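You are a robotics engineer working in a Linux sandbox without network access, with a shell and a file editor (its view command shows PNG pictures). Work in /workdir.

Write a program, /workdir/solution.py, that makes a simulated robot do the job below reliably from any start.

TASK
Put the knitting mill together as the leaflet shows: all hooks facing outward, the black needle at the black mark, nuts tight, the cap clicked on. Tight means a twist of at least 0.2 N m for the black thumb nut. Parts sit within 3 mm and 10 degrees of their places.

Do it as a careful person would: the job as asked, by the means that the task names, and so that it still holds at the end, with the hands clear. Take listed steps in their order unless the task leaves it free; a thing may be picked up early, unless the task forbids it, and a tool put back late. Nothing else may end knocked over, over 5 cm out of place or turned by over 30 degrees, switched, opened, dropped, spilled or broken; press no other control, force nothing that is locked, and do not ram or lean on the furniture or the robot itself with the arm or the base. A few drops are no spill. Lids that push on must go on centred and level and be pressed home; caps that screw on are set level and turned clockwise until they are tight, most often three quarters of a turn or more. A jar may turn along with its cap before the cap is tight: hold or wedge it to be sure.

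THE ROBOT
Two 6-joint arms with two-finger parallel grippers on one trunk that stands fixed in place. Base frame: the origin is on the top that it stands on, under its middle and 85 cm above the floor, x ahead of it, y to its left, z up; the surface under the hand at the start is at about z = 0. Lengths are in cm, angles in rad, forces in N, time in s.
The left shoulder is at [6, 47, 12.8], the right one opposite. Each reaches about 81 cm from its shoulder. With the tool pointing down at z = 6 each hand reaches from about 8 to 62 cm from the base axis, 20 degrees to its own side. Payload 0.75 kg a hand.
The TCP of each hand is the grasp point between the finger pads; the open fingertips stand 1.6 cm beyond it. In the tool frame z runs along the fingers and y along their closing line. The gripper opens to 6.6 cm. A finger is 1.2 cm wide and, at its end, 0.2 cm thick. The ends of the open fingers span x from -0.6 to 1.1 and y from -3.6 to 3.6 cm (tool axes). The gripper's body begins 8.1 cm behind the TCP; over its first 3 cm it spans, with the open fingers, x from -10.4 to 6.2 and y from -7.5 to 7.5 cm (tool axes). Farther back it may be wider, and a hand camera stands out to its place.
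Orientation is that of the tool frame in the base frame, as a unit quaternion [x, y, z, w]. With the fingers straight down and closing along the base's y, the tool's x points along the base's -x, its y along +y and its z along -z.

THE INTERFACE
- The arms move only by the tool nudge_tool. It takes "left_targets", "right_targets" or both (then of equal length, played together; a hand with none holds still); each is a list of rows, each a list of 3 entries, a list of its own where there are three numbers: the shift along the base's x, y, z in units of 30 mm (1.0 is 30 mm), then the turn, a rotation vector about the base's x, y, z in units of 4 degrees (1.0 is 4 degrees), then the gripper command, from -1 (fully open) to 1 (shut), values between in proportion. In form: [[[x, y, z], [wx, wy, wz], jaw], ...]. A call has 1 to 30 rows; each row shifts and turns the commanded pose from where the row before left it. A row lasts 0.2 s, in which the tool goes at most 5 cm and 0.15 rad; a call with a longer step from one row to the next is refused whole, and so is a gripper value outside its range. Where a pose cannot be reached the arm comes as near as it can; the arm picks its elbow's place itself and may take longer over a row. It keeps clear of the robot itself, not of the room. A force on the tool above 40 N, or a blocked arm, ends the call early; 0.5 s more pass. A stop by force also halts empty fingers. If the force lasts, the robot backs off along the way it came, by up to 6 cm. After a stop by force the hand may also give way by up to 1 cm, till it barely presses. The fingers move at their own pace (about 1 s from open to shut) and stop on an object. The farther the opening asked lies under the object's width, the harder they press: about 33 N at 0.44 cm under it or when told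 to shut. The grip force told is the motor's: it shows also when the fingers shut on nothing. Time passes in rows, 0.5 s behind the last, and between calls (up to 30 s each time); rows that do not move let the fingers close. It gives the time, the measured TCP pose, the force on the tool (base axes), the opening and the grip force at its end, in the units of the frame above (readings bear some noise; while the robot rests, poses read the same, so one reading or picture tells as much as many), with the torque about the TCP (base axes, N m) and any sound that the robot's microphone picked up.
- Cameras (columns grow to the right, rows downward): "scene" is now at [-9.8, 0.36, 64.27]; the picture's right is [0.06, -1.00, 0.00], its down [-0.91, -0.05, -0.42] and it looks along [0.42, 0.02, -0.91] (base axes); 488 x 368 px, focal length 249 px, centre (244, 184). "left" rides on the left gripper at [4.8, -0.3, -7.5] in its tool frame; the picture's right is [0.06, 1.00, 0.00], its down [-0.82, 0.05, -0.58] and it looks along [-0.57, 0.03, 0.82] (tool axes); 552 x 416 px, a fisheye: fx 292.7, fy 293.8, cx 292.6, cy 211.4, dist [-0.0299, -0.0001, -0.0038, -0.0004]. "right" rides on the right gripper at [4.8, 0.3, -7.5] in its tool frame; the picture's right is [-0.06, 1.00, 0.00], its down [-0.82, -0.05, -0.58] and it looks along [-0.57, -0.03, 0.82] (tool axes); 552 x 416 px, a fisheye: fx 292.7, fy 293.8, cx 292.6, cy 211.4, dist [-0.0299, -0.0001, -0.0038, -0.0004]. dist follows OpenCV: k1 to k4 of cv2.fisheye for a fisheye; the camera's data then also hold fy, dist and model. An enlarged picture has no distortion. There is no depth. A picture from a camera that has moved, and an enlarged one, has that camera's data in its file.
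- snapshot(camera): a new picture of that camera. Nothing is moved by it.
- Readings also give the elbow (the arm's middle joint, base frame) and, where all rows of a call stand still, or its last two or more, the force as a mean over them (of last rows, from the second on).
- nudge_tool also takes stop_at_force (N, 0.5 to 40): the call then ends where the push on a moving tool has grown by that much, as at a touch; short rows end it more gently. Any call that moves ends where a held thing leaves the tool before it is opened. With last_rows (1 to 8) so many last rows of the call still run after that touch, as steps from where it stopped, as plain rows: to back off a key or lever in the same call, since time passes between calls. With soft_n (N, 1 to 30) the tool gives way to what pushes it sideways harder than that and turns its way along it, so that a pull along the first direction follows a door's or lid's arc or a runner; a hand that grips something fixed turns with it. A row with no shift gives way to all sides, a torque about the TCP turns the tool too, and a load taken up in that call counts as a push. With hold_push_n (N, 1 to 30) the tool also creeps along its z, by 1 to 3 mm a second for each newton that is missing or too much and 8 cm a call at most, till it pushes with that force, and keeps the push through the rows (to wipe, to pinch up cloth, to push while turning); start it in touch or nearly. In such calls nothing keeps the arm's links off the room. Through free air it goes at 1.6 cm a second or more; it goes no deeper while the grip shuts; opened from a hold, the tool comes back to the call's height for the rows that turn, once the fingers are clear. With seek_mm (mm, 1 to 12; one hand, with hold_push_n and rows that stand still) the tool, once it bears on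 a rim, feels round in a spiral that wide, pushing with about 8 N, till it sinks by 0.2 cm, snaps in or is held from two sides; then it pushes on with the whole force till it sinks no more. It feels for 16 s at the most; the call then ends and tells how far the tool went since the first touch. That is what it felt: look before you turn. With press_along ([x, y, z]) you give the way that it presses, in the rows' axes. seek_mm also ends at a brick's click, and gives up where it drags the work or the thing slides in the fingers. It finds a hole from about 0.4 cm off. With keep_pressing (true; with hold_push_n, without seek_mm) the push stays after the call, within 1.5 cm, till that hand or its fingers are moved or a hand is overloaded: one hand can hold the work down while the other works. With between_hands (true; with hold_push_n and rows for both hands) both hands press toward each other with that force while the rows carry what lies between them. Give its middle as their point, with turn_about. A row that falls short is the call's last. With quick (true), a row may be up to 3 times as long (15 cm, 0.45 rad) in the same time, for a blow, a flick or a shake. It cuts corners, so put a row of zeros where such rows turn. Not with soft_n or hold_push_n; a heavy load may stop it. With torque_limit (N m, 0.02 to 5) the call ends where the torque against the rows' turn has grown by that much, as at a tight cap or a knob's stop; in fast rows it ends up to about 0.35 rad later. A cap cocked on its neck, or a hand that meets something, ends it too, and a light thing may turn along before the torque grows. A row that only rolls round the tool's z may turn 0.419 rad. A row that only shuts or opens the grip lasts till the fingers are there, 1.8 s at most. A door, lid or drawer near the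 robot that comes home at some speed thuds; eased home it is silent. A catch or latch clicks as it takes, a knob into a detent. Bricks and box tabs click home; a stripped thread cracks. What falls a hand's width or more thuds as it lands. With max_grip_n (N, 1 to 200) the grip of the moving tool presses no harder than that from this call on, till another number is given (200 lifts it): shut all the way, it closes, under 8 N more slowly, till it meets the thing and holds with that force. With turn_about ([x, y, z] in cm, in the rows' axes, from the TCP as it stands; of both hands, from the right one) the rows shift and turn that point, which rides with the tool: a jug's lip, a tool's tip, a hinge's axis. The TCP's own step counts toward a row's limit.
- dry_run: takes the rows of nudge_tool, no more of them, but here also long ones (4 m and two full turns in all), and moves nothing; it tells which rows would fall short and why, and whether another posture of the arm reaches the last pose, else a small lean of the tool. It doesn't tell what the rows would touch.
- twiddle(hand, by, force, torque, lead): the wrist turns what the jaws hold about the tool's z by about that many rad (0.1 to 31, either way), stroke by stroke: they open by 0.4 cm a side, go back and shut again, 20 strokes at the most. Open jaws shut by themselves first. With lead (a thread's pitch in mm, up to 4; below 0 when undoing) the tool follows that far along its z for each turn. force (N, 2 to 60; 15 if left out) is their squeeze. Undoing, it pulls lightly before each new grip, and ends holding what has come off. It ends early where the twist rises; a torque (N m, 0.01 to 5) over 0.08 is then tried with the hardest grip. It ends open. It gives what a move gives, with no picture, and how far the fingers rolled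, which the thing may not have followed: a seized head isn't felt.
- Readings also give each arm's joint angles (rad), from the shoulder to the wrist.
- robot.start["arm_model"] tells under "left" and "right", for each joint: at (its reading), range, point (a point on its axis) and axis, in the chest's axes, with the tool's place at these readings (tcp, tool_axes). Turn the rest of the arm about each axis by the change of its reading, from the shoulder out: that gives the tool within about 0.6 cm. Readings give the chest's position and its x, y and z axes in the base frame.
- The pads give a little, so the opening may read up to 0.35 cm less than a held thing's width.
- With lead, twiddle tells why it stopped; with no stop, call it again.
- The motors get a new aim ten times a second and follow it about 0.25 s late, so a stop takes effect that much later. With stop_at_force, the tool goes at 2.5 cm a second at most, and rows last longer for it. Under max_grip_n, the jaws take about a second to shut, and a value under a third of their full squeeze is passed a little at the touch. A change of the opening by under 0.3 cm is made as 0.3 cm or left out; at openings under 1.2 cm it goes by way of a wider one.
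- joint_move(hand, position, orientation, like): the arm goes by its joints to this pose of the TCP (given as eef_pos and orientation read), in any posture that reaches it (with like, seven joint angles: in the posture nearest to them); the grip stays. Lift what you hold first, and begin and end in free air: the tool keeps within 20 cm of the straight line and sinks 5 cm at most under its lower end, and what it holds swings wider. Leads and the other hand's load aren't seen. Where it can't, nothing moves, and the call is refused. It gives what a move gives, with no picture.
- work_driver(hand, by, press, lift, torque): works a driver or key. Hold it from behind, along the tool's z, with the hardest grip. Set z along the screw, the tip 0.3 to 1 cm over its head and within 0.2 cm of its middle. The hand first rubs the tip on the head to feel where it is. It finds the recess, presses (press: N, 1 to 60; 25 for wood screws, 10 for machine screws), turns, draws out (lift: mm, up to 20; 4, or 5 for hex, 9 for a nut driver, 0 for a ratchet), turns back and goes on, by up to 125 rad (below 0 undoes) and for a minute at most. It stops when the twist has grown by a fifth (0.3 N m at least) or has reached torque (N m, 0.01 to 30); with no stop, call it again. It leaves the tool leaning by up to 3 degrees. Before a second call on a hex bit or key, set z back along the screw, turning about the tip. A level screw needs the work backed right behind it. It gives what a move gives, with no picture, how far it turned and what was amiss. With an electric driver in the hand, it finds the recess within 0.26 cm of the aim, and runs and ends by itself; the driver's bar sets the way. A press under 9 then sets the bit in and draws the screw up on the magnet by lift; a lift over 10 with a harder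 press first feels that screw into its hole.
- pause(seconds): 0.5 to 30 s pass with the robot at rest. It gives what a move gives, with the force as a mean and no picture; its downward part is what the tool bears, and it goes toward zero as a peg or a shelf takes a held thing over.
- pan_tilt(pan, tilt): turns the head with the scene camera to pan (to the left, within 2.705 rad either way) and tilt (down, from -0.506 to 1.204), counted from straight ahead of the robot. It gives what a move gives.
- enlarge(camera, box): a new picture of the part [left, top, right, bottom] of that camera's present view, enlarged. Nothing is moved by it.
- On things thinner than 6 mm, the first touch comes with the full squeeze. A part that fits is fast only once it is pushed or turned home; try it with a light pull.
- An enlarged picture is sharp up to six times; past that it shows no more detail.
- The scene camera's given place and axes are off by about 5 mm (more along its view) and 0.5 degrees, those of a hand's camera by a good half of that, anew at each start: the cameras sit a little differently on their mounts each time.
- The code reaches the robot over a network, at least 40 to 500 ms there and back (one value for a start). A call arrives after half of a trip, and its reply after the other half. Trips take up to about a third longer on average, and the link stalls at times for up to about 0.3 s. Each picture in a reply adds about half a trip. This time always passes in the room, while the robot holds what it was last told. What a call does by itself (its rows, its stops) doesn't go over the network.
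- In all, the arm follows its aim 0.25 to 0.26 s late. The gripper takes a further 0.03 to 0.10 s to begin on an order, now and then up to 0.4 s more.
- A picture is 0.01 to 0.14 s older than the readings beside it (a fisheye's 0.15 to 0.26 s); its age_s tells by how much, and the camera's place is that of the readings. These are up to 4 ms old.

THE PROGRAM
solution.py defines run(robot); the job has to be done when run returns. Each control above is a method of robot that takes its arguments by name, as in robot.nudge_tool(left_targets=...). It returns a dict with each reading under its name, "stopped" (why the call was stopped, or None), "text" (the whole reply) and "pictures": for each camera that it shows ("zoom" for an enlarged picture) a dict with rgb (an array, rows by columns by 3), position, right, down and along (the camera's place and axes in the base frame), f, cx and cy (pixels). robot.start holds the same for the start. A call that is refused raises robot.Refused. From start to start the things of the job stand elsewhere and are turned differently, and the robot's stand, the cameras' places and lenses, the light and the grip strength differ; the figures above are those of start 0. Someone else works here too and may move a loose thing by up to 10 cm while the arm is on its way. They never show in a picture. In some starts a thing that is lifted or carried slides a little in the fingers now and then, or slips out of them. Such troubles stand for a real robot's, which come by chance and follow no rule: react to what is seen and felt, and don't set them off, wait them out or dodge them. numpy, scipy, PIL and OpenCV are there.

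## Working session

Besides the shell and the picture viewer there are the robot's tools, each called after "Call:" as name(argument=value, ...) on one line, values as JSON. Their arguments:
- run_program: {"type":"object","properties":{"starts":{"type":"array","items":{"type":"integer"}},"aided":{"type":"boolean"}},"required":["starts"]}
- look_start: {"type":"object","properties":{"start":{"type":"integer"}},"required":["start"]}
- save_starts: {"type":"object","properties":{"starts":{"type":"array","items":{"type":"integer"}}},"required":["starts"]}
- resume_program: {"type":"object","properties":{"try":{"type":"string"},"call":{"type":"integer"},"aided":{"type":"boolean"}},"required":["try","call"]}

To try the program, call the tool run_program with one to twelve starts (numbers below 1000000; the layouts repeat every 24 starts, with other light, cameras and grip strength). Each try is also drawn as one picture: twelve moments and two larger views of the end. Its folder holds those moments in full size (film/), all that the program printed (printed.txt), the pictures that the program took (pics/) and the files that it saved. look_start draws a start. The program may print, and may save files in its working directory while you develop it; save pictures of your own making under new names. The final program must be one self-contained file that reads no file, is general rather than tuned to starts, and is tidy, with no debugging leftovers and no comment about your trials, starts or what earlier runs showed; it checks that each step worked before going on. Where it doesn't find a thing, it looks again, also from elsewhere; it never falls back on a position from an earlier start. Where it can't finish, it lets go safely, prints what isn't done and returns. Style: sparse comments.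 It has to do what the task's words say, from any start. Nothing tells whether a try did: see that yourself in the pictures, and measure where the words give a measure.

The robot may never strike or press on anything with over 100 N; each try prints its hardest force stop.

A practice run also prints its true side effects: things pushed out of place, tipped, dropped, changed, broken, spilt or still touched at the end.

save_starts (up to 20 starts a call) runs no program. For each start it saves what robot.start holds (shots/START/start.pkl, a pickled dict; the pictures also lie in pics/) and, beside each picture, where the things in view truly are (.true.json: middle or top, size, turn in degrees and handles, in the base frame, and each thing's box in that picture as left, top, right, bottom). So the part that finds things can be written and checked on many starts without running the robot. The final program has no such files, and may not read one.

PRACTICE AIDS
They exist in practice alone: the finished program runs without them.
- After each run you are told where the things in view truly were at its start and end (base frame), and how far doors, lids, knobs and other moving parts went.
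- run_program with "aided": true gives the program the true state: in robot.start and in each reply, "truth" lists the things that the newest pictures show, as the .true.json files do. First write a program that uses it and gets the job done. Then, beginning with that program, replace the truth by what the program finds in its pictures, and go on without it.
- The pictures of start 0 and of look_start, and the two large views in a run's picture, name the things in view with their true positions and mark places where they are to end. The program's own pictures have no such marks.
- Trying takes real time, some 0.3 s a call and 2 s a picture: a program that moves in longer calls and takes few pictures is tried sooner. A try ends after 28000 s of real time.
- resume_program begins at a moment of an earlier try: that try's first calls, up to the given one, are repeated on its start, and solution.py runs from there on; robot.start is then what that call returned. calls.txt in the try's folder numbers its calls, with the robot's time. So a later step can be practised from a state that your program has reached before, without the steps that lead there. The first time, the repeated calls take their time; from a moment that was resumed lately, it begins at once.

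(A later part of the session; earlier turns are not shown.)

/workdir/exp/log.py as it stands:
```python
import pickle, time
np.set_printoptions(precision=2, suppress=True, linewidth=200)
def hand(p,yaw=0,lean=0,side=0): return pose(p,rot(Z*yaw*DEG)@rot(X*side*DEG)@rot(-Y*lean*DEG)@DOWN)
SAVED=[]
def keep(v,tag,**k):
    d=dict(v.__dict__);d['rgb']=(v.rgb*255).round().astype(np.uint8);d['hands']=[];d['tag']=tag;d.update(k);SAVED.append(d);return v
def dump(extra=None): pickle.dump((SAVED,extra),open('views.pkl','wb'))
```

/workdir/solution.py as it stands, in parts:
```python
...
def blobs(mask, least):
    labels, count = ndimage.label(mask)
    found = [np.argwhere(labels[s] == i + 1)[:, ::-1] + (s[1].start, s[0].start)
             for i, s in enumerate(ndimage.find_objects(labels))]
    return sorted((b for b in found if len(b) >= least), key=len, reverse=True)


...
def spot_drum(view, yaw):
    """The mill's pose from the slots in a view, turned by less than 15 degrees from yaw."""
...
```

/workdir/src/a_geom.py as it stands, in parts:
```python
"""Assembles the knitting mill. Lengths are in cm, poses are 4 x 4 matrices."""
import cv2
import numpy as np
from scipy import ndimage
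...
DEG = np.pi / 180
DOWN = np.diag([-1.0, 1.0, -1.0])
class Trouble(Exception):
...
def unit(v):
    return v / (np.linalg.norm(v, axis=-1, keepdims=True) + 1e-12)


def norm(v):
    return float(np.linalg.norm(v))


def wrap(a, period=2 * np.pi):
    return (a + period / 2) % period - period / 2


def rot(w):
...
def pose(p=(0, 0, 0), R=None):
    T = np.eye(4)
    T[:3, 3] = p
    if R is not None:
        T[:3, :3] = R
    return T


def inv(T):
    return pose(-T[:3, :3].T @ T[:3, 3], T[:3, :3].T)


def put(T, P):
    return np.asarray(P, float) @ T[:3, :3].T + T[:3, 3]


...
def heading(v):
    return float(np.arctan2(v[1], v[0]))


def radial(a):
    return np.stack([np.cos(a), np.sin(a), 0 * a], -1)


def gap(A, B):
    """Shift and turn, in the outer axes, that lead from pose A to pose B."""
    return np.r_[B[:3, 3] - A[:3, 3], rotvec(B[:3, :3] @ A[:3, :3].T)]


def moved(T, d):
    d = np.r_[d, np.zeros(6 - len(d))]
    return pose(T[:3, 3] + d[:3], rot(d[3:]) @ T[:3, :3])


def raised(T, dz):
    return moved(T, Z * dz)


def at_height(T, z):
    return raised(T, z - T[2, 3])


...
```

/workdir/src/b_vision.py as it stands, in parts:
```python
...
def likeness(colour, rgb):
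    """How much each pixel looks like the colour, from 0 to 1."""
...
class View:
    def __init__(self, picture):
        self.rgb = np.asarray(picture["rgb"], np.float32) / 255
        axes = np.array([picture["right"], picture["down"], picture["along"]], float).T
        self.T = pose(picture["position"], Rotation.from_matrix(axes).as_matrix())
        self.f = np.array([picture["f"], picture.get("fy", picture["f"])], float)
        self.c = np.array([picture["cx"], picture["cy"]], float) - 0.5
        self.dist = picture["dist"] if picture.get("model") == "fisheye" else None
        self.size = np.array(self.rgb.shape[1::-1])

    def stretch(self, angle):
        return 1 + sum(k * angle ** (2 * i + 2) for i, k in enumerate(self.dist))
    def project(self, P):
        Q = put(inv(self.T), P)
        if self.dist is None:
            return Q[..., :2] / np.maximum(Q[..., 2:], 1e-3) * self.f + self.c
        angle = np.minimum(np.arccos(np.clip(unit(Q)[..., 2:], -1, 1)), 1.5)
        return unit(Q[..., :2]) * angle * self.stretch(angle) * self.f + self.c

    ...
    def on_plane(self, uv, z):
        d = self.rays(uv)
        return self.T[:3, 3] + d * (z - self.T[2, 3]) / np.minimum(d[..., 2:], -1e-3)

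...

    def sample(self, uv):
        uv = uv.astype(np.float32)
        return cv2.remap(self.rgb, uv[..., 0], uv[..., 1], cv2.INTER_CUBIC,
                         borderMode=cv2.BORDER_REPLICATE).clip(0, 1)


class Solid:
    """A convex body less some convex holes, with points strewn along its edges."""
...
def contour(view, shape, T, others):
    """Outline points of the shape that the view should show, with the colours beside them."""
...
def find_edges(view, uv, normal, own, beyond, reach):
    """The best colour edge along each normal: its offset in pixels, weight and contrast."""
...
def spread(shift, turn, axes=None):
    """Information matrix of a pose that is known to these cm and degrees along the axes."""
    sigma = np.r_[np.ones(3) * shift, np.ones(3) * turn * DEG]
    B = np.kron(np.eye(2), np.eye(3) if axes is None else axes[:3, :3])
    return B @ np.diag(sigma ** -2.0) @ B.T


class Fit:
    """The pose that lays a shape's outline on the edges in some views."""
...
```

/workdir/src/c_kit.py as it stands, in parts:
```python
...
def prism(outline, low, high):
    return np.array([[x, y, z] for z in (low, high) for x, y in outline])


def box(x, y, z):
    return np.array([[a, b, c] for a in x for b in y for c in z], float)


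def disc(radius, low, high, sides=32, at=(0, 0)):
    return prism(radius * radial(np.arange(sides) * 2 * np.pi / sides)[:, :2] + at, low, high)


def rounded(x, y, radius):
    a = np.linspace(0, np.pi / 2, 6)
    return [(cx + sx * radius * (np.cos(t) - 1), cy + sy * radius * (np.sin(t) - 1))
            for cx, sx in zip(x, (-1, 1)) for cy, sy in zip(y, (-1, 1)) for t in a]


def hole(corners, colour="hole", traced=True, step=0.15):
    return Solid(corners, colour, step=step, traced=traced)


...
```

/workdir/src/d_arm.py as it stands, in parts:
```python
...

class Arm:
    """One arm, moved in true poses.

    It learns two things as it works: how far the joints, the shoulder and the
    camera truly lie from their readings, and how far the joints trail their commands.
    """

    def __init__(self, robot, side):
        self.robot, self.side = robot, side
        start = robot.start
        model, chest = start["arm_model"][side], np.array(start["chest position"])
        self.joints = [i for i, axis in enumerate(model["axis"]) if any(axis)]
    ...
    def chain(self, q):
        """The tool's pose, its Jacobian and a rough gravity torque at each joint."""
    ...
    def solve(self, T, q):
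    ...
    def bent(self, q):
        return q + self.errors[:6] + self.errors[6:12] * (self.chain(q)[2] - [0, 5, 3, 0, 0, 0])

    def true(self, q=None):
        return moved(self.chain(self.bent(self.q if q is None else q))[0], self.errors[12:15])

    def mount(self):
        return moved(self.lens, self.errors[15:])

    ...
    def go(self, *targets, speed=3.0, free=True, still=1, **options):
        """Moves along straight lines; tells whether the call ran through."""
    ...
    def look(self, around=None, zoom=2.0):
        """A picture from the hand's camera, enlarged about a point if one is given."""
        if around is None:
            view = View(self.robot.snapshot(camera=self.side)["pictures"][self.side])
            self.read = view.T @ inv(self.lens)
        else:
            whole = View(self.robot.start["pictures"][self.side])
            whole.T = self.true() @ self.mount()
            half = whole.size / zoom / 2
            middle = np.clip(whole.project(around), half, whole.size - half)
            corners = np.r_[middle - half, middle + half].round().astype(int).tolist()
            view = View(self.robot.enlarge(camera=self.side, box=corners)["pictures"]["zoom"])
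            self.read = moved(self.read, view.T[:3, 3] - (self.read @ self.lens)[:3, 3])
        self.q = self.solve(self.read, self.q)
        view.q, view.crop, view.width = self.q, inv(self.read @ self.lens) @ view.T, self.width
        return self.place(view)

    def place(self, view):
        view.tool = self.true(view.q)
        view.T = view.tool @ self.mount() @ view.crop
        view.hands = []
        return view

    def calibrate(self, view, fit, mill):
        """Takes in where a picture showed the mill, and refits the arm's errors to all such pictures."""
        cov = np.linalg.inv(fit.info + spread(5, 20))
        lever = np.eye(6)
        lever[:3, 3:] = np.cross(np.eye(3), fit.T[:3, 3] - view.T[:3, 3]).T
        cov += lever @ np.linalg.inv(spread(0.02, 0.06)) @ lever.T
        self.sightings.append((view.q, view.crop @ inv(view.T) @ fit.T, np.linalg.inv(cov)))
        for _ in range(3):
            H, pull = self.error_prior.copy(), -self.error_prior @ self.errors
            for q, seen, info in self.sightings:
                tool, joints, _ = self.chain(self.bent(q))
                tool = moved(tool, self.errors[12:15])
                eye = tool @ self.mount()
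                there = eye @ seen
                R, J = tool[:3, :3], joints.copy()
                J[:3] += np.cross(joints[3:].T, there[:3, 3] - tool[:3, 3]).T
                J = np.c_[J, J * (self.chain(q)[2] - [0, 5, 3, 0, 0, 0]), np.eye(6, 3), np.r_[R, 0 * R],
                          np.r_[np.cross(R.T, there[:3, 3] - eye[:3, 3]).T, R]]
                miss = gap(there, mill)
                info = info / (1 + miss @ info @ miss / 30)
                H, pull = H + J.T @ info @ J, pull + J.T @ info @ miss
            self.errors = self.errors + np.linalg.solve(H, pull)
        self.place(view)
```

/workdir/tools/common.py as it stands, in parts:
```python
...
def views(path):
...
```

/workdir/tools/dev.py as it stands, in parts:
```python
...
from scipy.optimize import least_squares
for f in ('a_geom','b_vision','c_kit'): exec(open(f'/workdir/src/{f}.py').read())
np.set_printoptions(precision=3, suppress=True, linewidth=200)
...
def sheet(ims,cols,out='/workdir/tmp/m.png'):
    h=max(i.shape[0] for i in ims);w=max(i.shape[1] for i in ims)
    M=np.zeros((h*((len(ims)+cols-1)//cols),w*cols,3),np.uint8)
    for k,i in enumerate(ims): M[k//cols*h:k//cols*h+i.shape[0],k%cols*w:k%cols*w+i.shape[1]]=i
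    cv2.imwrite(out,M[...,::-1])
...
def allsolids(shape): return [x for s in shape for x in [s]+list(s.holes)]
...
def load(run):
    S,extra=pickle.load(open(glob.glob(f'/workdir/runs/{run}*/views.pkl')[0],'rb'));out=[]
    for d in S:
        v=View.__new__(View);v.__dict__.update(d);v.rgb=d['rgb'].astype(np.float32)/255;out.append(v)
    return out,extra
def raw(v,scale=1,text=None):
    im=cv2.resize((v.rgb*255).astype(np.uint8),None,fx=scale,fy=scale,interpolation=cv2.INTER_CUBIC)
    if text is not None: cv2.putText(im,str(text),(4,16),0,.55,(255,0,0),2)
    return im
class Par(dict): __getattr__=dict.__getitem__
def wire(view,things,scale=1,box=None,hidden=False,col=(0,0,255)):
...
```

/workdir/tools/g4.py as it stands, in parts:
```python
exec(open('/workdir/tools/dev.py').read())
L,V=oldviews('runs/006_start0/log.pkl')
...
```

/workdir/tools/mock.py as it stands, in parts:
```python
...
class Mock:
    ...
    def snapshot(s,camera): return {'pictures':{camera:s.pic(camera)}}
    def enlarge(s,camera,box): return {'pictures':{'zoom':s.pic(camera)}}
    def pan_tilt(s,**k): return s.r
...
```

```bash
cd /workdir && cat >> tools/dev.py <<'E'
def sens(build,par,names):
    from scipy.spatial import cKDTree
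    shape=build(par);S=allsolids(shape);C=np.concatenate([s.corners for s in S])
    dC=np.array([(np.concatenate([s.corners for s in allsolids(build({**par,k:par[k]+1e-3}))])-C)/1e-3 for k in names])
    PP=[];DD=[];o0=0
    for s in S:
        for P,run in s.edges[:,:2]:
            v=s.corners-P;t=v@unit(run);on=np.linalg.norm(v-t[:,None]*unit(run),axis=1)<1e-4
            i=np.where(on&(t<0),t,-1e9).argmax();j=np.where(on&(t>0),t,1e9).argmin();w=-t[i]/(t[j]-t[i])
            PP.append(P);DD.append((1-w)*dC[:,o0+i]+w*dC[:,o0+j])
        o0+=len(s.corners)
    return shape,cKDTree(PP),np.array(DD)
def refine_fixed(build,par,views,sig={},rounds=(12,8,5,3,2),others=lambda v:[]):
    """build(par,view)->shape in the views' frame"""
    names=[k for k in par if sig.get(k,.3)>0];par=dict(par);par0=dict(par);sg=np.array([sig.get(k,.3) for k in names])
    for reach in rounds:
        J=[];M=[];W=[]
        for v in views:
            shape,tree,DD=sens(lambda p:build(Par(p),v),par,names)
            P,uv,normal,own,beyond=contour(v,shape,np.eye(4),others(v))
            if not len(uv): continue
            m,w,con=find_edges(v,uv,normal,own,beyond,reach)
            G=1e3*np.stack([((v.project(P+1e-3*e)-uv)*normal).sum(1) for e in np.eye(3)],1)
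            J.append(np.c_[np.einsum('nkj,nj->nk',DD[tree.query(P)[1]],G),con*(v.dist is None),con*(v.dist is not None)]);M.append(m);W.append(w)
        J,M,W=map(np.concatenate,(J,M,W));d=np.zeros(J.shape[1])
        for sc in (reach,reach/2,reach/3):
            w=W/(1+((M-J@d)/sc)**2)**2
            H=J.T@(J*w[:,None])+np.diag(np.r_[sg**-2,4,4]);d=np.linalg.solve(H,J.T@(M*w)+np.r_[[par0[k]-par[k] for k in names]/sg**2,0,0])
        for k,x in zip(names,d): par[k]+=x
        print('reach',reach,'share %.2f'%(w.sum()/len(w)),'rms %.2f'%np.sqrt(w@(M-J@d)**2/w.sum()),'bloom',d[-2:])
    print(', '.join('%s=%.3f(%.0f)'%(k,par[k],1000*s) for k,s in zip(names,np.sqrt(np.diag(np.linalg.inv(H))))))
    return par
E
cat > tmp/a.py <<'E'
exec(open('/workdir/tools/dev.py').read())
V,ex=load('009')
F=[v for v in V if v.tag.startswith('finger')]
for v in F: v.T=inv(v.tool)@v.T
def build(p,v):
    k=v.side[0];T=moved(np.eye(4),[p[k+'x'],p[k+'y'],p[k+'z'],0,0,p[k+'r']])
    out=[]
    for s in(-1,1):
        c=np.r_[box((p.xb,p.xa),(p.yi,p.yi+p.th),[p.zt]),box((p.xd,p.xc),(p.yj,p.yk),[-2.5])]
        c[:,1]=s*(c[:,1]+v.width/2);out.append(Solid(put(T,c),'black'))
        c=np.r_[box((p.xd,p.xc),(p.yj,p.yk),[-2.5]),box((-3,4.5),(p.yj+.1,p.yk+2),[-6])]
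        c[:,1]=s*(c[:,1]+v.width/2);out.append(Solid(put(T,c),'black',traced=False))
    return out
par=dict(xa=.85,xb=-.1,yi=-.02,th=.15,zt=1.5,xc=1.9,xd=-1.1,yj=.15,yk=1.7,lx=0,ly=.15,lz=0,lr=0,rx=0,ry=0,rz=0,rr=0)
par=refine_fixed(build,par,[v for v in F if v.width>.5],dict(zt=0,lx=.1,rx=.1,lz=.1,rz=.1,lr=.01,rr=.01),rounds=(25,16,8,4,2.5))
sheet([wire(V[i],[(build(Par(par),V[i]),np.eye(4))]) for i in (9,11,12,15,43,46)],3)
E
time python3 tmp/a.py
```

```text
reach 25 share 0.78 rms 1.37 bloom [-3.33  -0.422]
reach 16 share 0.76 rms 0.99 bloom [-1.388 -0.018]
reach 8 share 0.73 rms 0.46 bloom [-0.298  0.022]
reach 4 share 0.70 rms 0.28 bloom [0.096 0.102]
reach 2.5 share 0.63 rms 0.24 bloom [0.103 0.11 ]
xa=0.892(65), xb=-0.102(66), yi=-0.017(7), th=0.186(22), xc=1.708(67), xd=-1.530(71), yj=0.391(10), yk=1.906(61), lx=-0.050(64), ly=0.148(3), lz=-0.012(27), lr=0.001(1), rx=-0.015(64), ry=-0.026(2), rz=0.074(27), rr=0.002(1)
real	0m6.530s
user	0m6.423s
sys	0m0.248s
```

View /workdir/tmp/m.png

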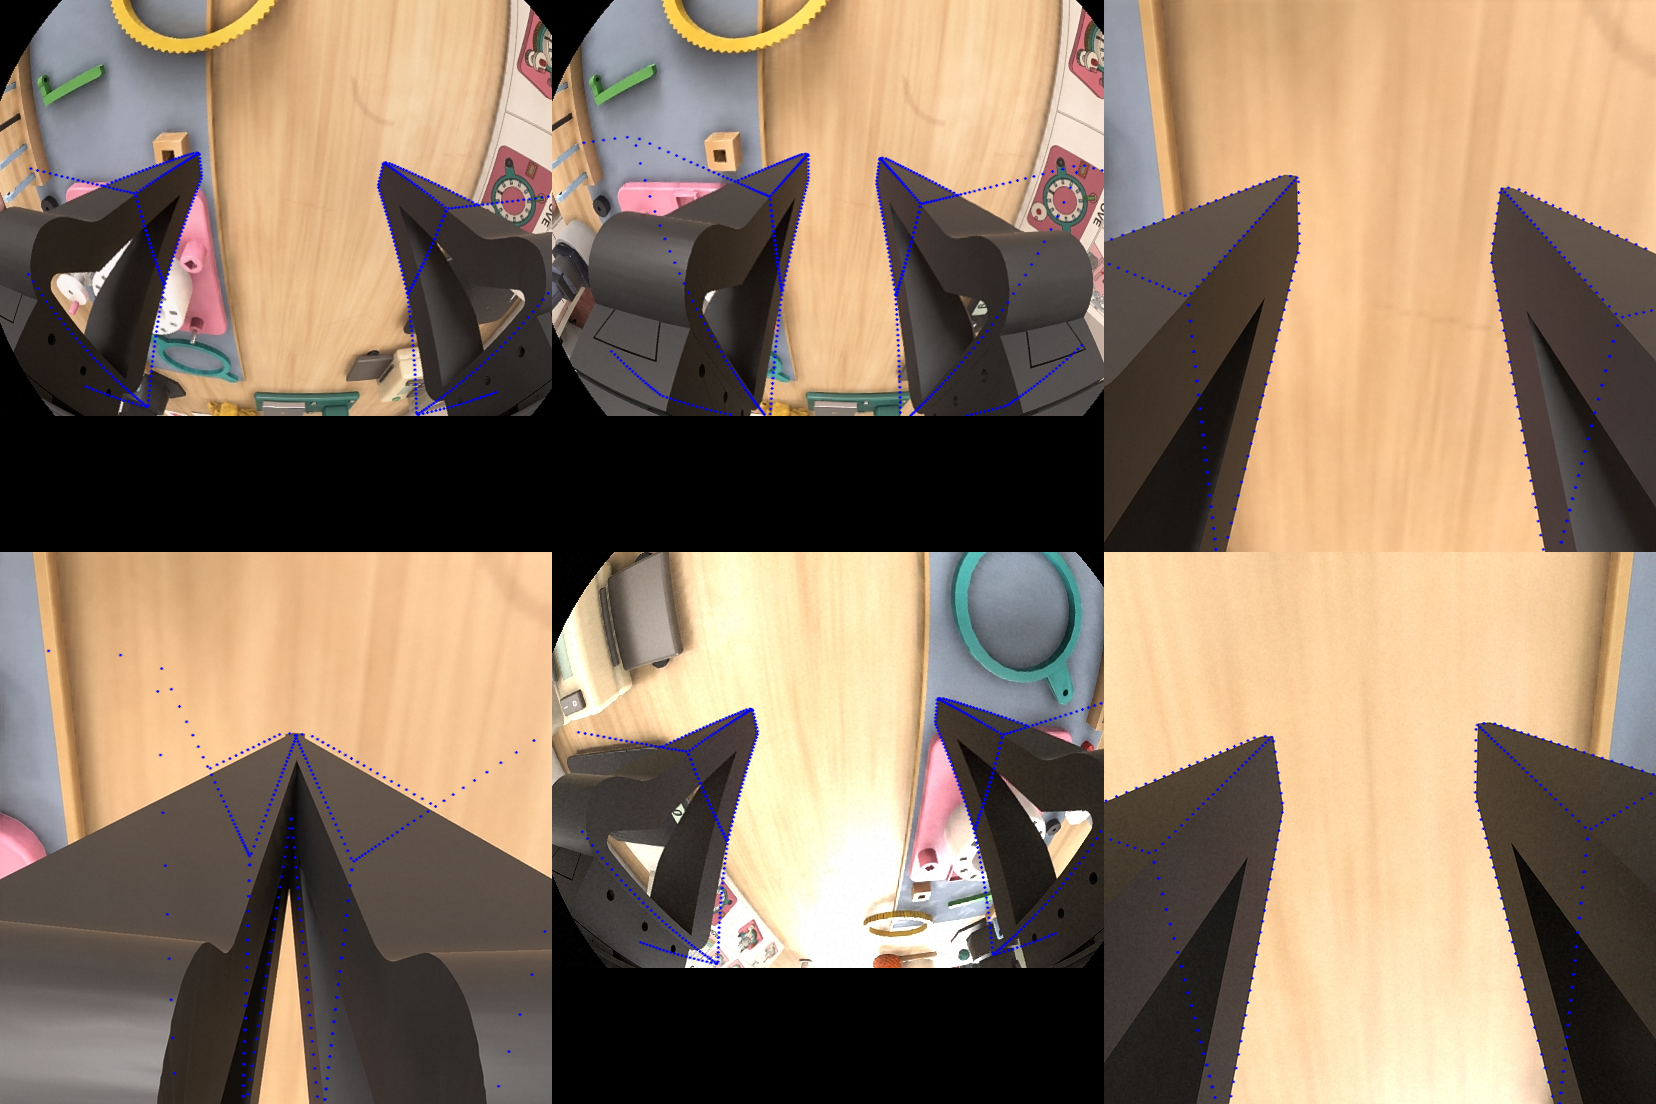

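```bash
cd /workdir && python3 - <<'E'
import re
s=open('src/c_kit.py').read()
i=s.index('SLOTS = ')
s=s[:i]+'''def fingers(width):
    wedge = np.r_[box((-0.12, 0.88), (-0.02, 0.15), [1.5]), box((-1.9, 1.9), (0.49, 2.33), [-3.5])]
    root = np.r_[box((-1.9, 2.7), (0.49, 3.1), [-3.5]), box((-2.9, 3.7), (0.8, 4.0), [-6.3])]
    return [Solid((corners + Y * width / 2) * [1, side, 1], "black", step=step, traced=corners is wedge)
            for corners, step in ((wedge, 0.12), (root, 9)) for side in (-1, 1)]


def station(radius, degrees, z):
    return pose(radius * radial(degrees * DEG) + z * Z, rot(Z * degrees * DEG))


DECK, TOP = 2.25, 7.1
SLOTS = [station(4.8, 30 * k, TOP) for k in range(12)]
MARKED = 6
STUDS = [station(9.8, 120, 6.1), station(9.8, -60, 6.1)]
SHAFT = station(9.28, 230, 7.6)
SOCKET = station(8.8, 35, 4.5)
FRAME = pose([1.75, 9.93, 2.9])
MILL = [
    Solid(disc(5.78, DECK, TOP, 48), "white", step=0.2, holes=[
        hole(disc(3.7, DECK, TOP, 48), "white"),
        *(hole(put(T, box((-0.45, 0.45), (-0.35, 0.35), (-3, 0))), traced=k != MARKED, step=0.1)
          for k, T in enumerate(SLOTS))]),
    Solid(prism(rounded((-8.71, 8.71), (-12.13, 12.13), 1.96), 1.0, DECK), "pink", step=0.2),
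    Solid(put(SOCKET, disc(1.18, -2.3, 0)), "pink", [hole(put(SOCKET, box((-0.55, 0.55), (-0.55, 0.55), (-2, 0))))]),
    *(Solid(put(T, disc(0.4, -3.8, 0, 8)), "steel", traced=False) for T in (*STUDS, SHAFT)),
]
'''
open('src/c_kit.py','w').write(s)

s=open('src/d_arm.py').read()
i=s.index('    def place(self, view):')
s=s[:i]+'''    def place(self, view):
        view.tool = self.true(view.q)
        view.T = view.tool @ self.mount() @ view.crop
        view.hands = [(view.fingers, view.tool)]
        return view

    def see_fingers(self, *views):
        """Learns from the fingers' outline where the camera sits on the hand."""
        view = views[0]
        for v in views:
            v.hands = []
        fit = Fit(views, view.fingers, view.tool, spread(0.4, 0.4), reaches=(24, 16, 9, 5, 3, 2))
        if fit.share > 0.35:
            turn = np.kron(np.eye(2), view.tool[:3, :3])
            cov = np.linalg.inv(turn.T @ fit.info @ turn + spread(5, 20)) + np.linalg.inv(spread(0.03, 0.2))
            self.sightings.append((None, view.crop @ inv(view.T) @ fit.T, np.linalg.inv(cov), np.eye(4)))
            self.refit()
        for v in views:
            self.place(v)
        return fit

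    def calibrate(self, view, fit, mill):
        """Takes in where a picture showed the mill."""
        lever = np.eye(6)
        lever[:3, 3:] = np.cross(np.eye(3), fit.T[:3, 3] - view.T[:3, 3]).T
        cov = np.linalg.inv(fit.info + spread(5, 20)) + lever @ np.linalg.inv(spread(0.02, 0.06)) @ lever.T
        self.sightings.append((view.q, view.crop @ inv(view.T) @ fit.T, np.linalg.inv(cov), mill))
        self.refit()
        self.place(view)

    def refit(self):
        for _ in range(3):
            H, pull = self.error_prior.copy(), -self.error_prior @ self.errors
            for q, seen, info, place in self.sightings:
                tool, J = np.eye(4), np.zeros((6, 15))
                if q is not None:
                    tool, joints = self.true(q), self.chain(self.bent(q))[1]
                eye = tool @ self.mount()
                there, R = eye @ seen, tool[:3, :3]
                if q is not None:
                    joints[:3] += np.cross(joints[3:].T, there[:3, 3] - tool[:3, 3]).T
                    J = np.c_[joints, joints * (self.chain(q)[2] - USUAL_LOAD), np.eye(6, 3)]
                J = np.c_[J, np.r_[R, 0 * R], np.r_[np.cross(R.T, there[:3, 3] - eye[:3, 3]).T, R]]
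                miss = gap(there, place)
                info = info / (1 + miss @ info @ miss / 30)
                H, pull = H + J.T @ info @ J, pull + J.T @ info @ miss
            self.errors = self.errors + np.linalg.solve(H, pull)


'''
s=s.replace("- [0, 5, 3, 0, 0, 0])","- USUAL_LOAD)").replace("\n\n\nclass Arm:","\nUSUAL_LOAD = np.array([0, 5, 3, 0, 0, 0])\n\n\nclass Arm:")
s=s.replace("view.q, view.crop, view.width = self.q, inv(self.read @ self.lens) @ view.T, self.width","view.q, view.crop, view.fingers = self.q, inv(self.read @ self.lens) @ view.T, fingers(self.width)")
open('src/d_arm.py','w').write(s)
s=open('src/b_vision.py').read()
s=s.replace("        self.size = np.array(self.rgb.shape[1::-1])\n","        self.size = np.array(self.rgb.shape[1::-1])\n        self.hands = []\n")
open('src/b_vision.py','w').write(s)
E
cat > tmp/a.py <<'E'
exec(open('/workdir/tools/dev.py').read())
V,ex=load('009')
sheet([wire(V[i],[(fingers(V[i].width),moved(V[i].tool,V[i].tool[:3,:3]@([-.03,.15,0] if i<30 else [0,-.03,.07])))],hidden=True) for i in (9,11,13,43,45,47)],3)
for n in range(20):
    s=pickle.load(open(f'shots/{n}/start.pkl','rb'));print(n,s['left_eef_pos'],s['left_orientation'],s['right_eef_pos'],s['head pan, tilt'],s['chest position'])
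E
python3 tmp/a.py
```

```text
0 [28.99, 30.22, 35.56] [0.0, 1.0, 0.003, -0.003] [39.76, -46.94, 32.53] [0.058, 1.136] [-0.01, -0.0, 12.82]
1 [28.9, 30.34, 34.45] [0.0, 1.0, 0.003, -0.003] [39.77, -47.0, 32.56] [0.134, 1.201] [-0.0, 0.0, 12.8]
2 [31.87, 36.01, 31.55] [-0.001, 1.0, 0.003, -0.003] [39.79, -46.79, 32.49] [-0.127, 1.147] [-0.02, -0.02, 12.79]
3 [36.47, 45.5, 25.81] [0.001, 1.0, 0.0, -0.005] [39.78, -46.81, 32.58] [-0.002, 1.115] [-0.01, -0.01, 12.79]
4 [27.81, 31.31, 30.41] [-0.001, 1.0, 0.003, -0.003] [39.78, -46.75, 32.56] [0.019, 1.066] [-0.02, 0.01, 12.81]
5 [36.72, 47.11, 26.18] [0.0, 1.0, 0.001, -0.003] [39.79, -46.95, 32.54] [0.042, 1.201] [-0.0, -0.01, 12.83]
6 [34.84, 46.32, 26.34] [0.001, 1.0, 0.0, -0.005] [39.78, -46.94, 32.53] [0.192, 0.991] [0.0, 0.0, 12.81]
7 [33.44, 45.77, 31.79] [0.0, 1.0, 0.001, -0.003] [39.79, -46.76, 32.58] [0.169, 1.04] [-0.02, 0.0, 12.8]
8 [40.36, 44.22, 23.22] [0.001, 1.0, 0.002, -0.005] [39.76, -46.91, 32.51] [0.014, 1.037] [-0.01, 0.01, 12.79]
9 [35.41, 46.51, 27.11] [0.001, 1.0, 0.001, -0.004] [39.78, -46.98, 32.56] [0.175, 1.192] [-0.01, 0.02, 12.79]
10 [27.43, 42.45, 28.16] [0.001, 1.0, 0.0, -0.002] [39.76, -46.94, 32.55] [0.068, 1.0] [-0.01, 0.01, 12.81]
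11 [29.5, 44.44, 34.26] [0.001, 1.0, -0.001, -0.004] [39.79, -46.98, 32.56] [0.101, 1.138] [0.01, -0.0, 12.79]
12 [32.31, 45.05, 32.93] [0.0, 1.0, 0.002, -0.004] [39.83, -46.83, 32.55] [0.068, 1.192] [-0.0, 0.0, 12.79]
13 [34.64, 39.05, 30.65] [0.0, 1.0, 0.002, -0.004] [39.8, -46.97, 32.53] [-0.131, 1.091] [0.0, 0.01, 12.8]
14 [33.2, 41.07, 32.94] [0.001, 1.0, 0.001, -0.004] [39.76, -46.95, 32.55] [-0.079, 1.073] [-0.0, -0.01, 12.77]
15 [25.31, 33.34, 36.24] [0.001, 1.0, 0.003, -0.003] [39.77, -46.82, 32.56] [0.091, 1.105] [-0.0, 0.0, 12.8]
16 [36.17, 41.02, 32.31] [-0.001, 1.0, 0.001, -0.005] [39.72, -46.84, 32.58] [0.073, 1.169] [-0.01, 0.0, 12.81]
17 [30.72, 39.82, 26.54] [0.0, 1.0, 0.002, -0.003] [39.77, -46.96, 32.54] [0.127, 1.049] [0.0, -0.0, 12.81]
18 [40.57, 42.22, 27.12] [0.0, 1.0, 0.002, -0.004] [39.79, -46.93, 32.55] [-0.021, 1.187] [-0.0, 0.0, 12.81]
19 [26.21, 32.66, 36.0] [0.0, 1.0, 0.002, -0.003] [39.78, -46.76, 32.47] [0.117, 1.086] [0.0, -0.01, 12.8]
```

View /workdir/tmp/m.png

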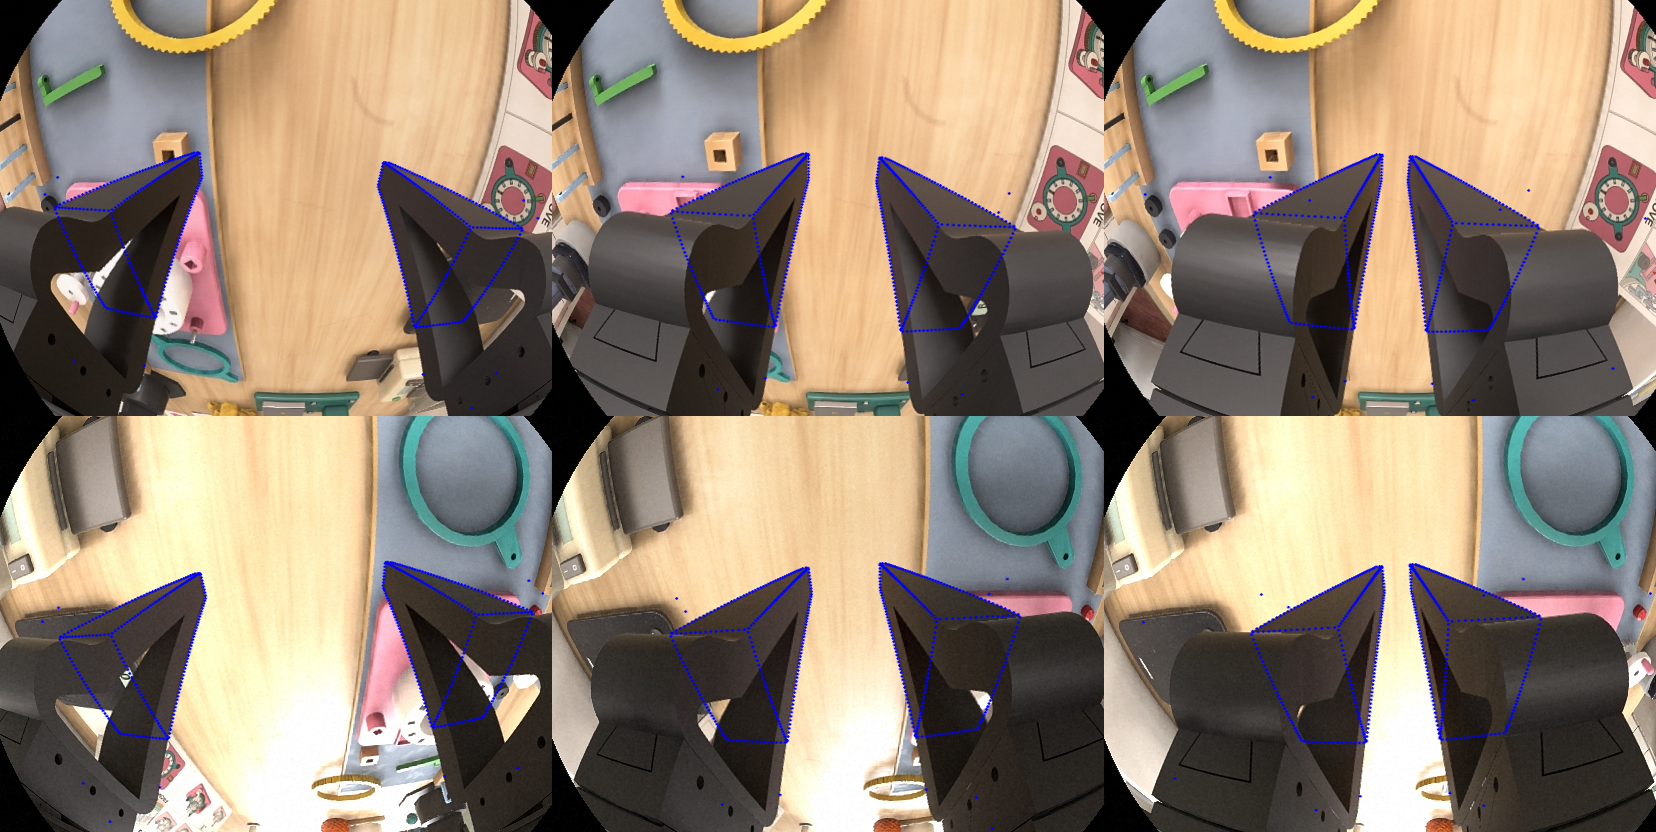

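```bash
cd /workdir && sed -i 's/root = np.r_\[box((-1.9, 2.7), (0.49, 3.1), \[-3.5\]), box((-2.9, 3.7), (0.8, 4.0), \[-6.3\])\]/root = np.r_[box((-1.9, 2.0), (0.49, 3.6), [-3.5]), box((-2.9, 3.7), (0.8, 4.0), [-6.3])]/' src/c_kit.py && cat >> src/a_geom.py <<'E'
def hand_pose(p, yaw=0.0, lean=0.0):
    """A hand over p, its camera behind it as seen along yaw, its fingers leaning ahead (degrees)."""
    return pose(p, rot(Z * yaw * DEG) @ rot(-Y * lean * DEG) @ DOWN)


E
cat > src/f_bench.py <<'E'
# ---------------------------------------------------------------- the bench

class Bench:
    """The robot with what it knows of the mill."""

    def __init__(self, robot):
        self.robot = robot
        self.left, self.right = self.arms = Arm(robot, "left"), Arm(robot, "right")
        self.mill, self.head_error = None, np.eye(4)
        self.fitted = []

    def scene(self, around=None, zoom=3.0):
        if around is None:
            view = self.wide = View(self.robot.snapshot(camera="scene")["pictures"]["scene"])
        else:
            view = View(self.robot.enlarge(camera="scene", box=self.wide.box(around, zoom))["pictures"]["zoom"])
        view.T = self.head_error @ view.T
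        return view

    def park(self, arm):
        T = hand_pose([26, 32 * arm.sign, 26])
        arm.go(at_height(arm.true(), max(arm.true()[2, 3], 20)), T)

    def find_mill(self):
        for arm in self.arms:
            T = raised(arm.true(), 5 if arm.true()[2, 3] < 33 else 0)
            arm.go(T, hand_pose([28, 32 * arm.sign, min(T[2, 3], 34)]))
            self.park(arm)
        for pan, down in ((0, 1.15), (0, 0.95), (0.6, 1.1), (-0.6, 1.1)):
            self.robot.pan_tilt(pan=pan, tilt=down)
            wide = self.scene()
            for blob in blobs(ndimage.binary_closing(likeness("pink", wide.rgb) > 0.5, iterations=2), 300)[:3]:
                (x, y), sides, angle = cv2.minAreaRect(wide.on_plane(blob, DECK)[:, :2].astype(np.float32))
                if not (14 < min(sides) < 22 and 20 < max(sides) < 30):
                    continue
                view = self.scene([x, y, 4], 3.2)
                guess = spot_drum(view, wrap(angle * DEG + (np.pi / 2 if sides[0] > sides[1] else 0), np.pi))
                if guess is None:
                    continue
                fit = Fit([view], MILL, guess, spread(1.5, 0.7), reaches=(6, 4, 2.5, 2))
                if fit.share > 0.3:
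                    self.mill = pose([*fit.T[:2, 3], 0], rot(Z * heading(fit.T[:3, 0])))
                    self.head_error = self.mill @ inv(fit.T)
                    wide.T = self.head_error @ wide.T
                    return fit
        raise Trouble("the mill's base is not to be seen")

    def things(self):
        return [(part, self.mill @ T) for part, T in self.fitted]

    def see_mill(self, arm, *views, rough=False):
        """Sharpens the arm's calibration on the mill in its views."""
        guess = spot_drum(views[0], heading(self.mill[:3, 0])) if rough else self.mill
        if guess is None:
            return None
        fit = Fit(views, MILL, guess, spread(1, 3), self.things(), reaches=(4, 2.5, 2) if rough else (7, 4, 2.5, 2))
        if fit.count > 80 and fit.share > 0.25:
            arm.calibrate(views[0], fit, self.mill)
            for view in views:
                arm.place(view)
            return fit

    def calibrate(self, arm):
        s, good = arm.sign, 0
        stands = [((0, 7, 21), -90, 0), ((-2, 4, 18), 0, 0), ((3, 4, 17), -160, 0), ((0, 6, 15), -90, -10),
                  ((-4, 2, 14), 40, 10), ((-10, 22, 16), -60, 20), ((-12, 12, 16), -40, 15)]
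        for (x, y, z), yaw, lean in stands:
            arm.go(self.mill @ hand_pose([x, s * y, z], s * yaw, lean), still=2)
            view = arm.look()
            if good < 2:
                f = arm.see_fingers(view)
                print(" fingers share %.2f" % f.share, arm.errors[15:18], arm.errors[18:] / DEG)
            fit = self.see_mill(arm, view, rough=good < 3)
            good += fit is not None
            if fit is not None:
                print(" cal %.2f n %d" % (fit.share, fit.count), gap(self.mill, fit.T) * np.r_[[10] * 3, [57.3] * 3])
        if good < 4:
            raise Trouble(f"the {arm.side} camera does not show the mill well enough")


E
python3 - <<'E'
s=open('/workdir/src/b_vision.py').read()
s=s.replace('''    def sample(self, uv):''','''    def box(self, around, zoom):
        half = self.size / zoom / 2
        middle = np.clip(self.project(around), half, self.size - half)
        return np.r_[middle - half, middle + half].round().astype(int).tolist()

    def sample(self, uv):''')
open('/workdir/src/b_vision.py','w').write(s)
s=open('/workdir/src/d_arm.py').read()
s=s.replace('''            half = whole.size / zoom / 2
            middle = np.clip(whole.project(around), half, whole.size - half)
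            corners = np.r_[middle - half, middle + half].round().astype(int).tolist()
            view = View(self.robot.enlarge(camera=self.side, box=corners)["pictures"]["zoom"])
''','''            view = View(self.robot.enlarge(camera=self.side, box=whole.box(around, zoom))["pictures"]["zoom"])
''')
open('/workdir/src/d_arm.py','w').write(s)
s=open('/workdir/exp/log.py').read()
s=s.replace("d['hands']=[];","d['hands']=[];d.pop('fingers',0);")
s=s.replace("def keep(v,tag,**k):","def keep(v,tag,a=None,**k):\n    if a is not None: k.update(side=a.side,width=a.width)")
open('/workdir/exp/log.py','w').write(s)
s=open('/workdir/tools/dev.py').read()
s=s.replace("v.rgb=d['rgb'].astype(np.float32)/255;out.append(v)","v.rgb=d['rgb'].astype(np.float32)/255;out.append(v)\n        if 'tool' in d and 'width' in d: v.hands=[(fingers(round(v.width,2)),v.tool)]")
s=s.replace("for f in ('a_geom','b_vision','c_kit'): exec(open(f'/workdir/src/{f}.py').read())","for f in sorted(glob.glob('/workdir/src/*.py')): exec(open(f).read())")
open('/workdir/tools/dev.py','w').write(s)
s=open('/workdir/src/c_kit.py').read()
s=s.replace("def fingers(width):","@functools.lru_cache(64)\ndef fingers(width):")
open('/workdir/src/c_kit.py','w').write(s)
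s=open('/workdir/src/a_geom.py').read()
s=s.replace("import cv2\n","import functools\n\nimport cv2\n")
open('/workdir/src/a_geom.py','w').write(s)
E
tail -c 300 src/a_geom.py; cat > mk.sh <<'E'
#!/bin/bash
cd /workdir; cat src/*.py exp/log.py "$1" > solution.py; python3 -c "import ast;ast.parse(open('solution.py').read())"
E
chmod +x mk.sh; cat > exp/e10.py <<'E'
def run(robot):
    B=Bench(robot);L,R=B.arms
    try:
      f=B.find_mill();print('mill',B.mill[:3,3],heading(B.mill[:3,0])/DEG,f.share,f.count,gap(B.mill,f.T)*np.r_[[10]*3,[57.3]*3])
      off=B.mill@pose([-24,0,0])
      def shot(a,p,yaw,lean,targets,via=None):
          T=off@hand_pose(p,yaw,lean)
          try:
            a.go(at_height(a.true(),max(a.true()[2,3],15)),at_height(T,max(T[2,3],15)),T,still=2)
          except Trouble as e: print(e);return
          v=a.look();f=B.see_mill(a,v);keep(v,'wide',a,ok=f is not None)
          if f is not None: print(" cal %.2f n %d" % (f.share, f.count), gap(B.mill, f.T) * np.r_[[10] * 3, [57.3] * 3])
          for tag,P,z in targets: keep(a.look(put(off,P),z),tag,a)
      B.calibrate(L)
      Yl=(32.4,31.1,1.4);G=(19.4,24,1.5);N=(11.1,4,1.6);K=(11,21.4,5);Bl=(11,17.8,5);Wb=(31.5,15.8,2)
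      shot(L,(34,29,11),0,0,[('yellow',Yl,1.6),('yellow',(39,31,1),4)])
      shot(L,(32,31,12),-90,0,[('yellow',Yl,1.6),('yellow',(32,24.5,2),4),('block',Wb,4)])
      shot(L,(21,22,8),0,0,[('guide',G,2.5),('block',Wb,4)])
      shot(L,(20,24,7),-100,0,[('guide',G,2.5)])
      shot(L,(21,24,7),-170,10,[('guide',G,2.5),('needle',Bl,2.5),('needle',K,4)])
      shot(L,(11,19,12),-90,0,[('needle',Bl,3),('needle',(11,14.2,6),4)])
      shot(L,(10,18,11.5),0,0,[('needle',Bl,3),('needle',K,4)])
      shot(L,(11,7,8),-90,0,[('nut',N,4),('wheel',(10.9,-2.8,4),2.5)])
      shot(L,(11,6,7),-20,0,[('nut',N,4)])
      cnt=[t for t in robot.start.get('truth',[]) if 'counter' in t['name']];print(cnt)
      B.park(L)
      B.calibrate(R)
      Tl=(24.8,-24,1.4);W=(10.9,-2.8,4.2);C=(11.1,-9.4,1.7)
      shot(R,(26,-24,13),0,0,[('teal',Tl,1.4)])
      shot(R,(25,-23,14),90,0,[('teal',Tl,1.4),('teal',(18.5,-16.5,1.5),4)])
      shot(R,(31,-30,7),130,0,[('teal',(31,-31.5,1.5),3),('teal',Tl,1.4)])
      shot(R,(11,-4,13),90,0,[('wheel',W,2.5),('cap',C,5)])
      shot(R,(9,-6,12),30,10,[('wheel',W,2.5),('cap',C,5)])
      shot(R,(14,-10,11),130,20,[('wheel',W,2.5),('cap',C,5)])
      shot(R,(19,-20,6),170,25,[('needle',(11,-17.8,5),2.5),('needle',(11,-17.8,6.5),5)])
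      shot(R,(11,-36,11),90,25,[('needle',(11,-32.2,5.5),3)])
      B.park(R)
      for tag,P in (('yellow',Yl),('guide',G),('teal',Tl),('wheel',W),('rack',(11,23,3)),('rack',(11,-23,3))): keep(B.scene(put(off,P),4),'scene '+tag)
      keep(B.scene(),'scene')
    finally:
      dump(dict(mill=B.mill))
E
./mk.sh exp/e10.py
```

```text
sed(T, z - T[2, 3])


def tilt(T):
    return float(np.arccos(np.clip(T[2, 2], -1, 1)))


def hand_pose(p, yaw=0.0, lean=0.0):
    """A hand over p, its camera behind it as seen along yaw, its fingers leaning ahead (degrees)."""
    return pose(p, rot(Z * yaw * DEG) @ rot(-Y * lean * DEG) @ DOWN)
```

Call:
run_program(starts=[0])

```text
start 0: the program ran to its end; ended at 211 s after 116 calls; force stops 0; side effects: none; picture: runs/010_start0/film.png
truly, at the start (base frame, cm): yellow gear ring middle [32.4, 31.1, 1.4], turned -71.0 degrees; teal clamp ring middle [24.8, -24.0, 1.4], turned -50.0 degrees; black hook needle middle [11.0, 21.4, 4.5], turned -180.0 degrees; blue hook needle middle [11.0, 17.8, 4.5], turned -180.0 degrees; blue hook needle middle [11.0, 14.2, 4.5], turned -180.0 degrees; blue hook needle middle [11.0, -14.2, 4.5], turned -180.0 degrees; blue hook needle middle [11.0, -17.8, 4.5], turned -180.0 degrees; blue hook needle middle [11.0, -21.4, 4.5], turned -180.0 degrees; blue hook needle middle [11.0, -25.0, 4.5], turned -180.0 degrees; blue hook needle middle [11.0, -28.6, 4.5], turned -180.0 degrees; blue hook needle middle [11.0, -32.2, 4.5], turned -180.0 degrees; blue hook needle middle [11.0, 32.2, 4.5], turned -180.0 degrees; blue hook needle middle [11.0, 28.6, 4.5], turned -180.0 degrees; blue hook needle middle [11.0, 25.0, 4.5], turned -180.0 degrees; white crank wheel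 middle [10.9, -2.8, 4.2], turned -90.0 degrees; green yarn guide middle [19.4, 24.0, 1.5], turned -78.0 degrees
truly, at the end (base frame, cm): yellow gear ring middle [32.4, 31.1, 1.4], turned -71.0 degrees; teal clamp ring middle [24.8, -24.0, 1.4], turned -50.0 degrees; black hook needle middle [11.0, 21.4, 4.5], turned -180.0 degrees; blue hook needle middle [11.0, 17.8, 4.5], turned -180.0 degrees; blue hook needle middle [11.0, 14.2, 4.5], turned -180.0 degrees; blue hook needle middle [11.0, -14.2, 4.5], turned -180.0 degrees; blue hook needle middle [11.0, -17.8, 4.5], turned -180.0 degrees; blue hook needle middle [11.0, -21.4, 4.5], turned -180.0 degrees; blue hook needle middle [11.0, -25.0, 4.5], turned -180.0 degrees; blue hook needle middle [11.0, -28.6, 4.5], turned -180.0 degrees; blue hook needle middle [11.0, -32.2, 4.5], turned -180.0 degrees; blue hook needle middle [11.0, 32.2, 4.5], turned -180.0 degrees; blue hook needle middle [11.0, 28.6, 4.5], turned -180.0 degrees; blue hook needle middle [11.0, 25.0, 4.5], turned -180.0 degrees; white crank wheel middle [11.8, -5.7, 4.2], turned -88.0 degrees; green yarn guide middle [19.4, 24.0, 1.5], turned -78.0 degrees
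mill [23.75  0.75  0.  ] -0.2516660130703534 0.6415490437692217 488.2188223083777 [ 0.    0.   -3.95  0.91  0.61 -0.  ]
 fingers share 0.83 [ 0.34 -0.08 -0.17] [-0.23 -0.41 -0.13]
 cal 0.66 n 461 [-13.75  -2.74   0.03  -0.1    3.63  -0.44]
 fingers share 0.87 [ 0.35 -0.1  -0.16] [-0.34 -0.52 -0.18]
 cal 0.61 n 460 [ 0.7  -0.59 -0.58  0.19  0.32  0.13]
 cal 0.55 n 388 [ 0.86  0.27  1.02  0.16 -0.47  0.07]
 cal 0.61 n 490 [ 0.48  0.44  0.1  -0.15 -0.26 -0.07]
 cal 0.50 n 359 [ 0.3   0.42 -0.83 -0.01 -0.02  0.16]
 cal 0.64 n 227 [ 0.39  1.56  1.64 -0.2   0.43  0.01]
 cal 0.67 n 287 [-0.29  0.63 -0.35  0.01 -0.05  0.  ]
 cal 0.62 n 168 [ 2.79 -0.44  3.4  -0.17 -0.12 -0.03]
 cal 0.78 n 196 [ 0.83  1.32 -0.7   0.02 -0.14  0.2 ]
 cal 0.63 n 129 [-0.24  0.68 -0.46  0.1   0.1   0.15]
 cal 0.68 n 98 [ 1.   -0.64 -0.43 -0.16 -0.74  0.15]
 cal 0.79 n 208 [ 0.35  0.74  0.3   0.3  -0.23  0.13]
 cal 0.63 n 274 [ 0.73 -0.14 -0.12 -0.1  -0.3   0.25]
[]
 fingers share 0.75 [ 0.08 -0.01 -0.23] [ 0.06 -0.27 -0.  ]
 cal 0.62 n 457 [ 1.52 -0.73  2.12  1.25 -0.33  0.66]
 fingers share 0.91 [ 0.08 -0.01 -0.23] [ 0.07 -0.32 -0.01]
 cal 0.61 n 441 [-1.02 -0.78 -1.07 -0.14  0.41  0.05]
 cal 0.59 n 410 [-0.52 -0.43  0.6  -0.18 -0.02 -0.05]
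 cal 0.51 n 427 [ 0.19  0.12  0.24  0.06 -0.13  0.02]
 cal 0.54 n 402 [-0.97 -0.17 -0.18  0.    0.01 -0.12]
 cal 0.62 n 209 [ 0.5  -0.6   2.58  0.06 -0.18  0.1 ]
 cal 0.60 n 236 [ 0.77 -0.15  0.76  0.01 -0.19  0.18]
 cal 0.47 n 195 [ 0.17 -0.16 -0.1   0.08 -0.13 -0.23]
 cal 0.63 n 100 [ 0.22 -0.32  0.91  0.3   0.17 -0.24]
 cal 0.60 n 237 [-0.43  0.33  0.13  0.07  0.24  0.03]
 cal 0.57 n 241 [ 0.07 -0.05  0.52  0.01 -0.14  0.03]
 cal 0.53 n 133 [-0.17 -0.53 -0.68 -0.32  0.08  0.13]
```

```bash
cd /workdir && cat > tmp/a.py <<'E'
exec(open('/workdir/tools/dev.py').read())
V,ex=load('010')
print([(i,v.tag) for i,v in enumerate(V)])
I=[i for i,v in enumerate(V) if v.tag in('wheel','cap','nut')]
sheet([raw(V[i],1,i) for i in I],3)
I=[i for i,v in enumerate(V) if v.tag in('needle','guide')]
sheet([raw(V[i],1,i) for i in I],3,'tmp/m2.png')
E
python3 tmp/a.py
```

```text
[(0, 'wide'), (1, 'yellow'), (2, 'yellow'), (3, 'wide'), (4, 'yellow'), (5, 'yellow'), (6, 'block'), (7, 'wide'), (8, 'guide'), (9, 'block'), (10, 'wide'), (11, 'guide'), (12, 'wide'), (13, 'guide'), (14, 'needle'), (15, 'needle'), (16, 'wide'), (17, 'needle'), (18, 'needle'), (19, 'wide'), (20, 'needle'), (21, 'needle'), (22, 'wide'), (23, 'nut'), (24, 'wheel'), (25, 'wide'), (26, 'nut'), (27, 'wide'), (28, 'teal'), (29, 'wide'), (30, 'teal'), (31, 'teal'), (32, 'wide'), (33, 'teal'), (34, 'teal'), (35, 'wide'), (36, 'wheel'), (37, 'cap'), (38, 'wide'), (39, 'wheel'), (40, 'cap'), (41, 'wide'), (42, 'wheel'), (43, 'cap'), (44, 'wide'), (45, 'needle'), (46, 'needle'), (47, 'wide'), (48, 'needle'), (49, 'scene yellow'), (50, 'scene guide'), (51, 'scene teal'), (52, 'scene wheel'), (53, 'scene rack'), (54, 'scene rack'), (55, 'scene')]
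```

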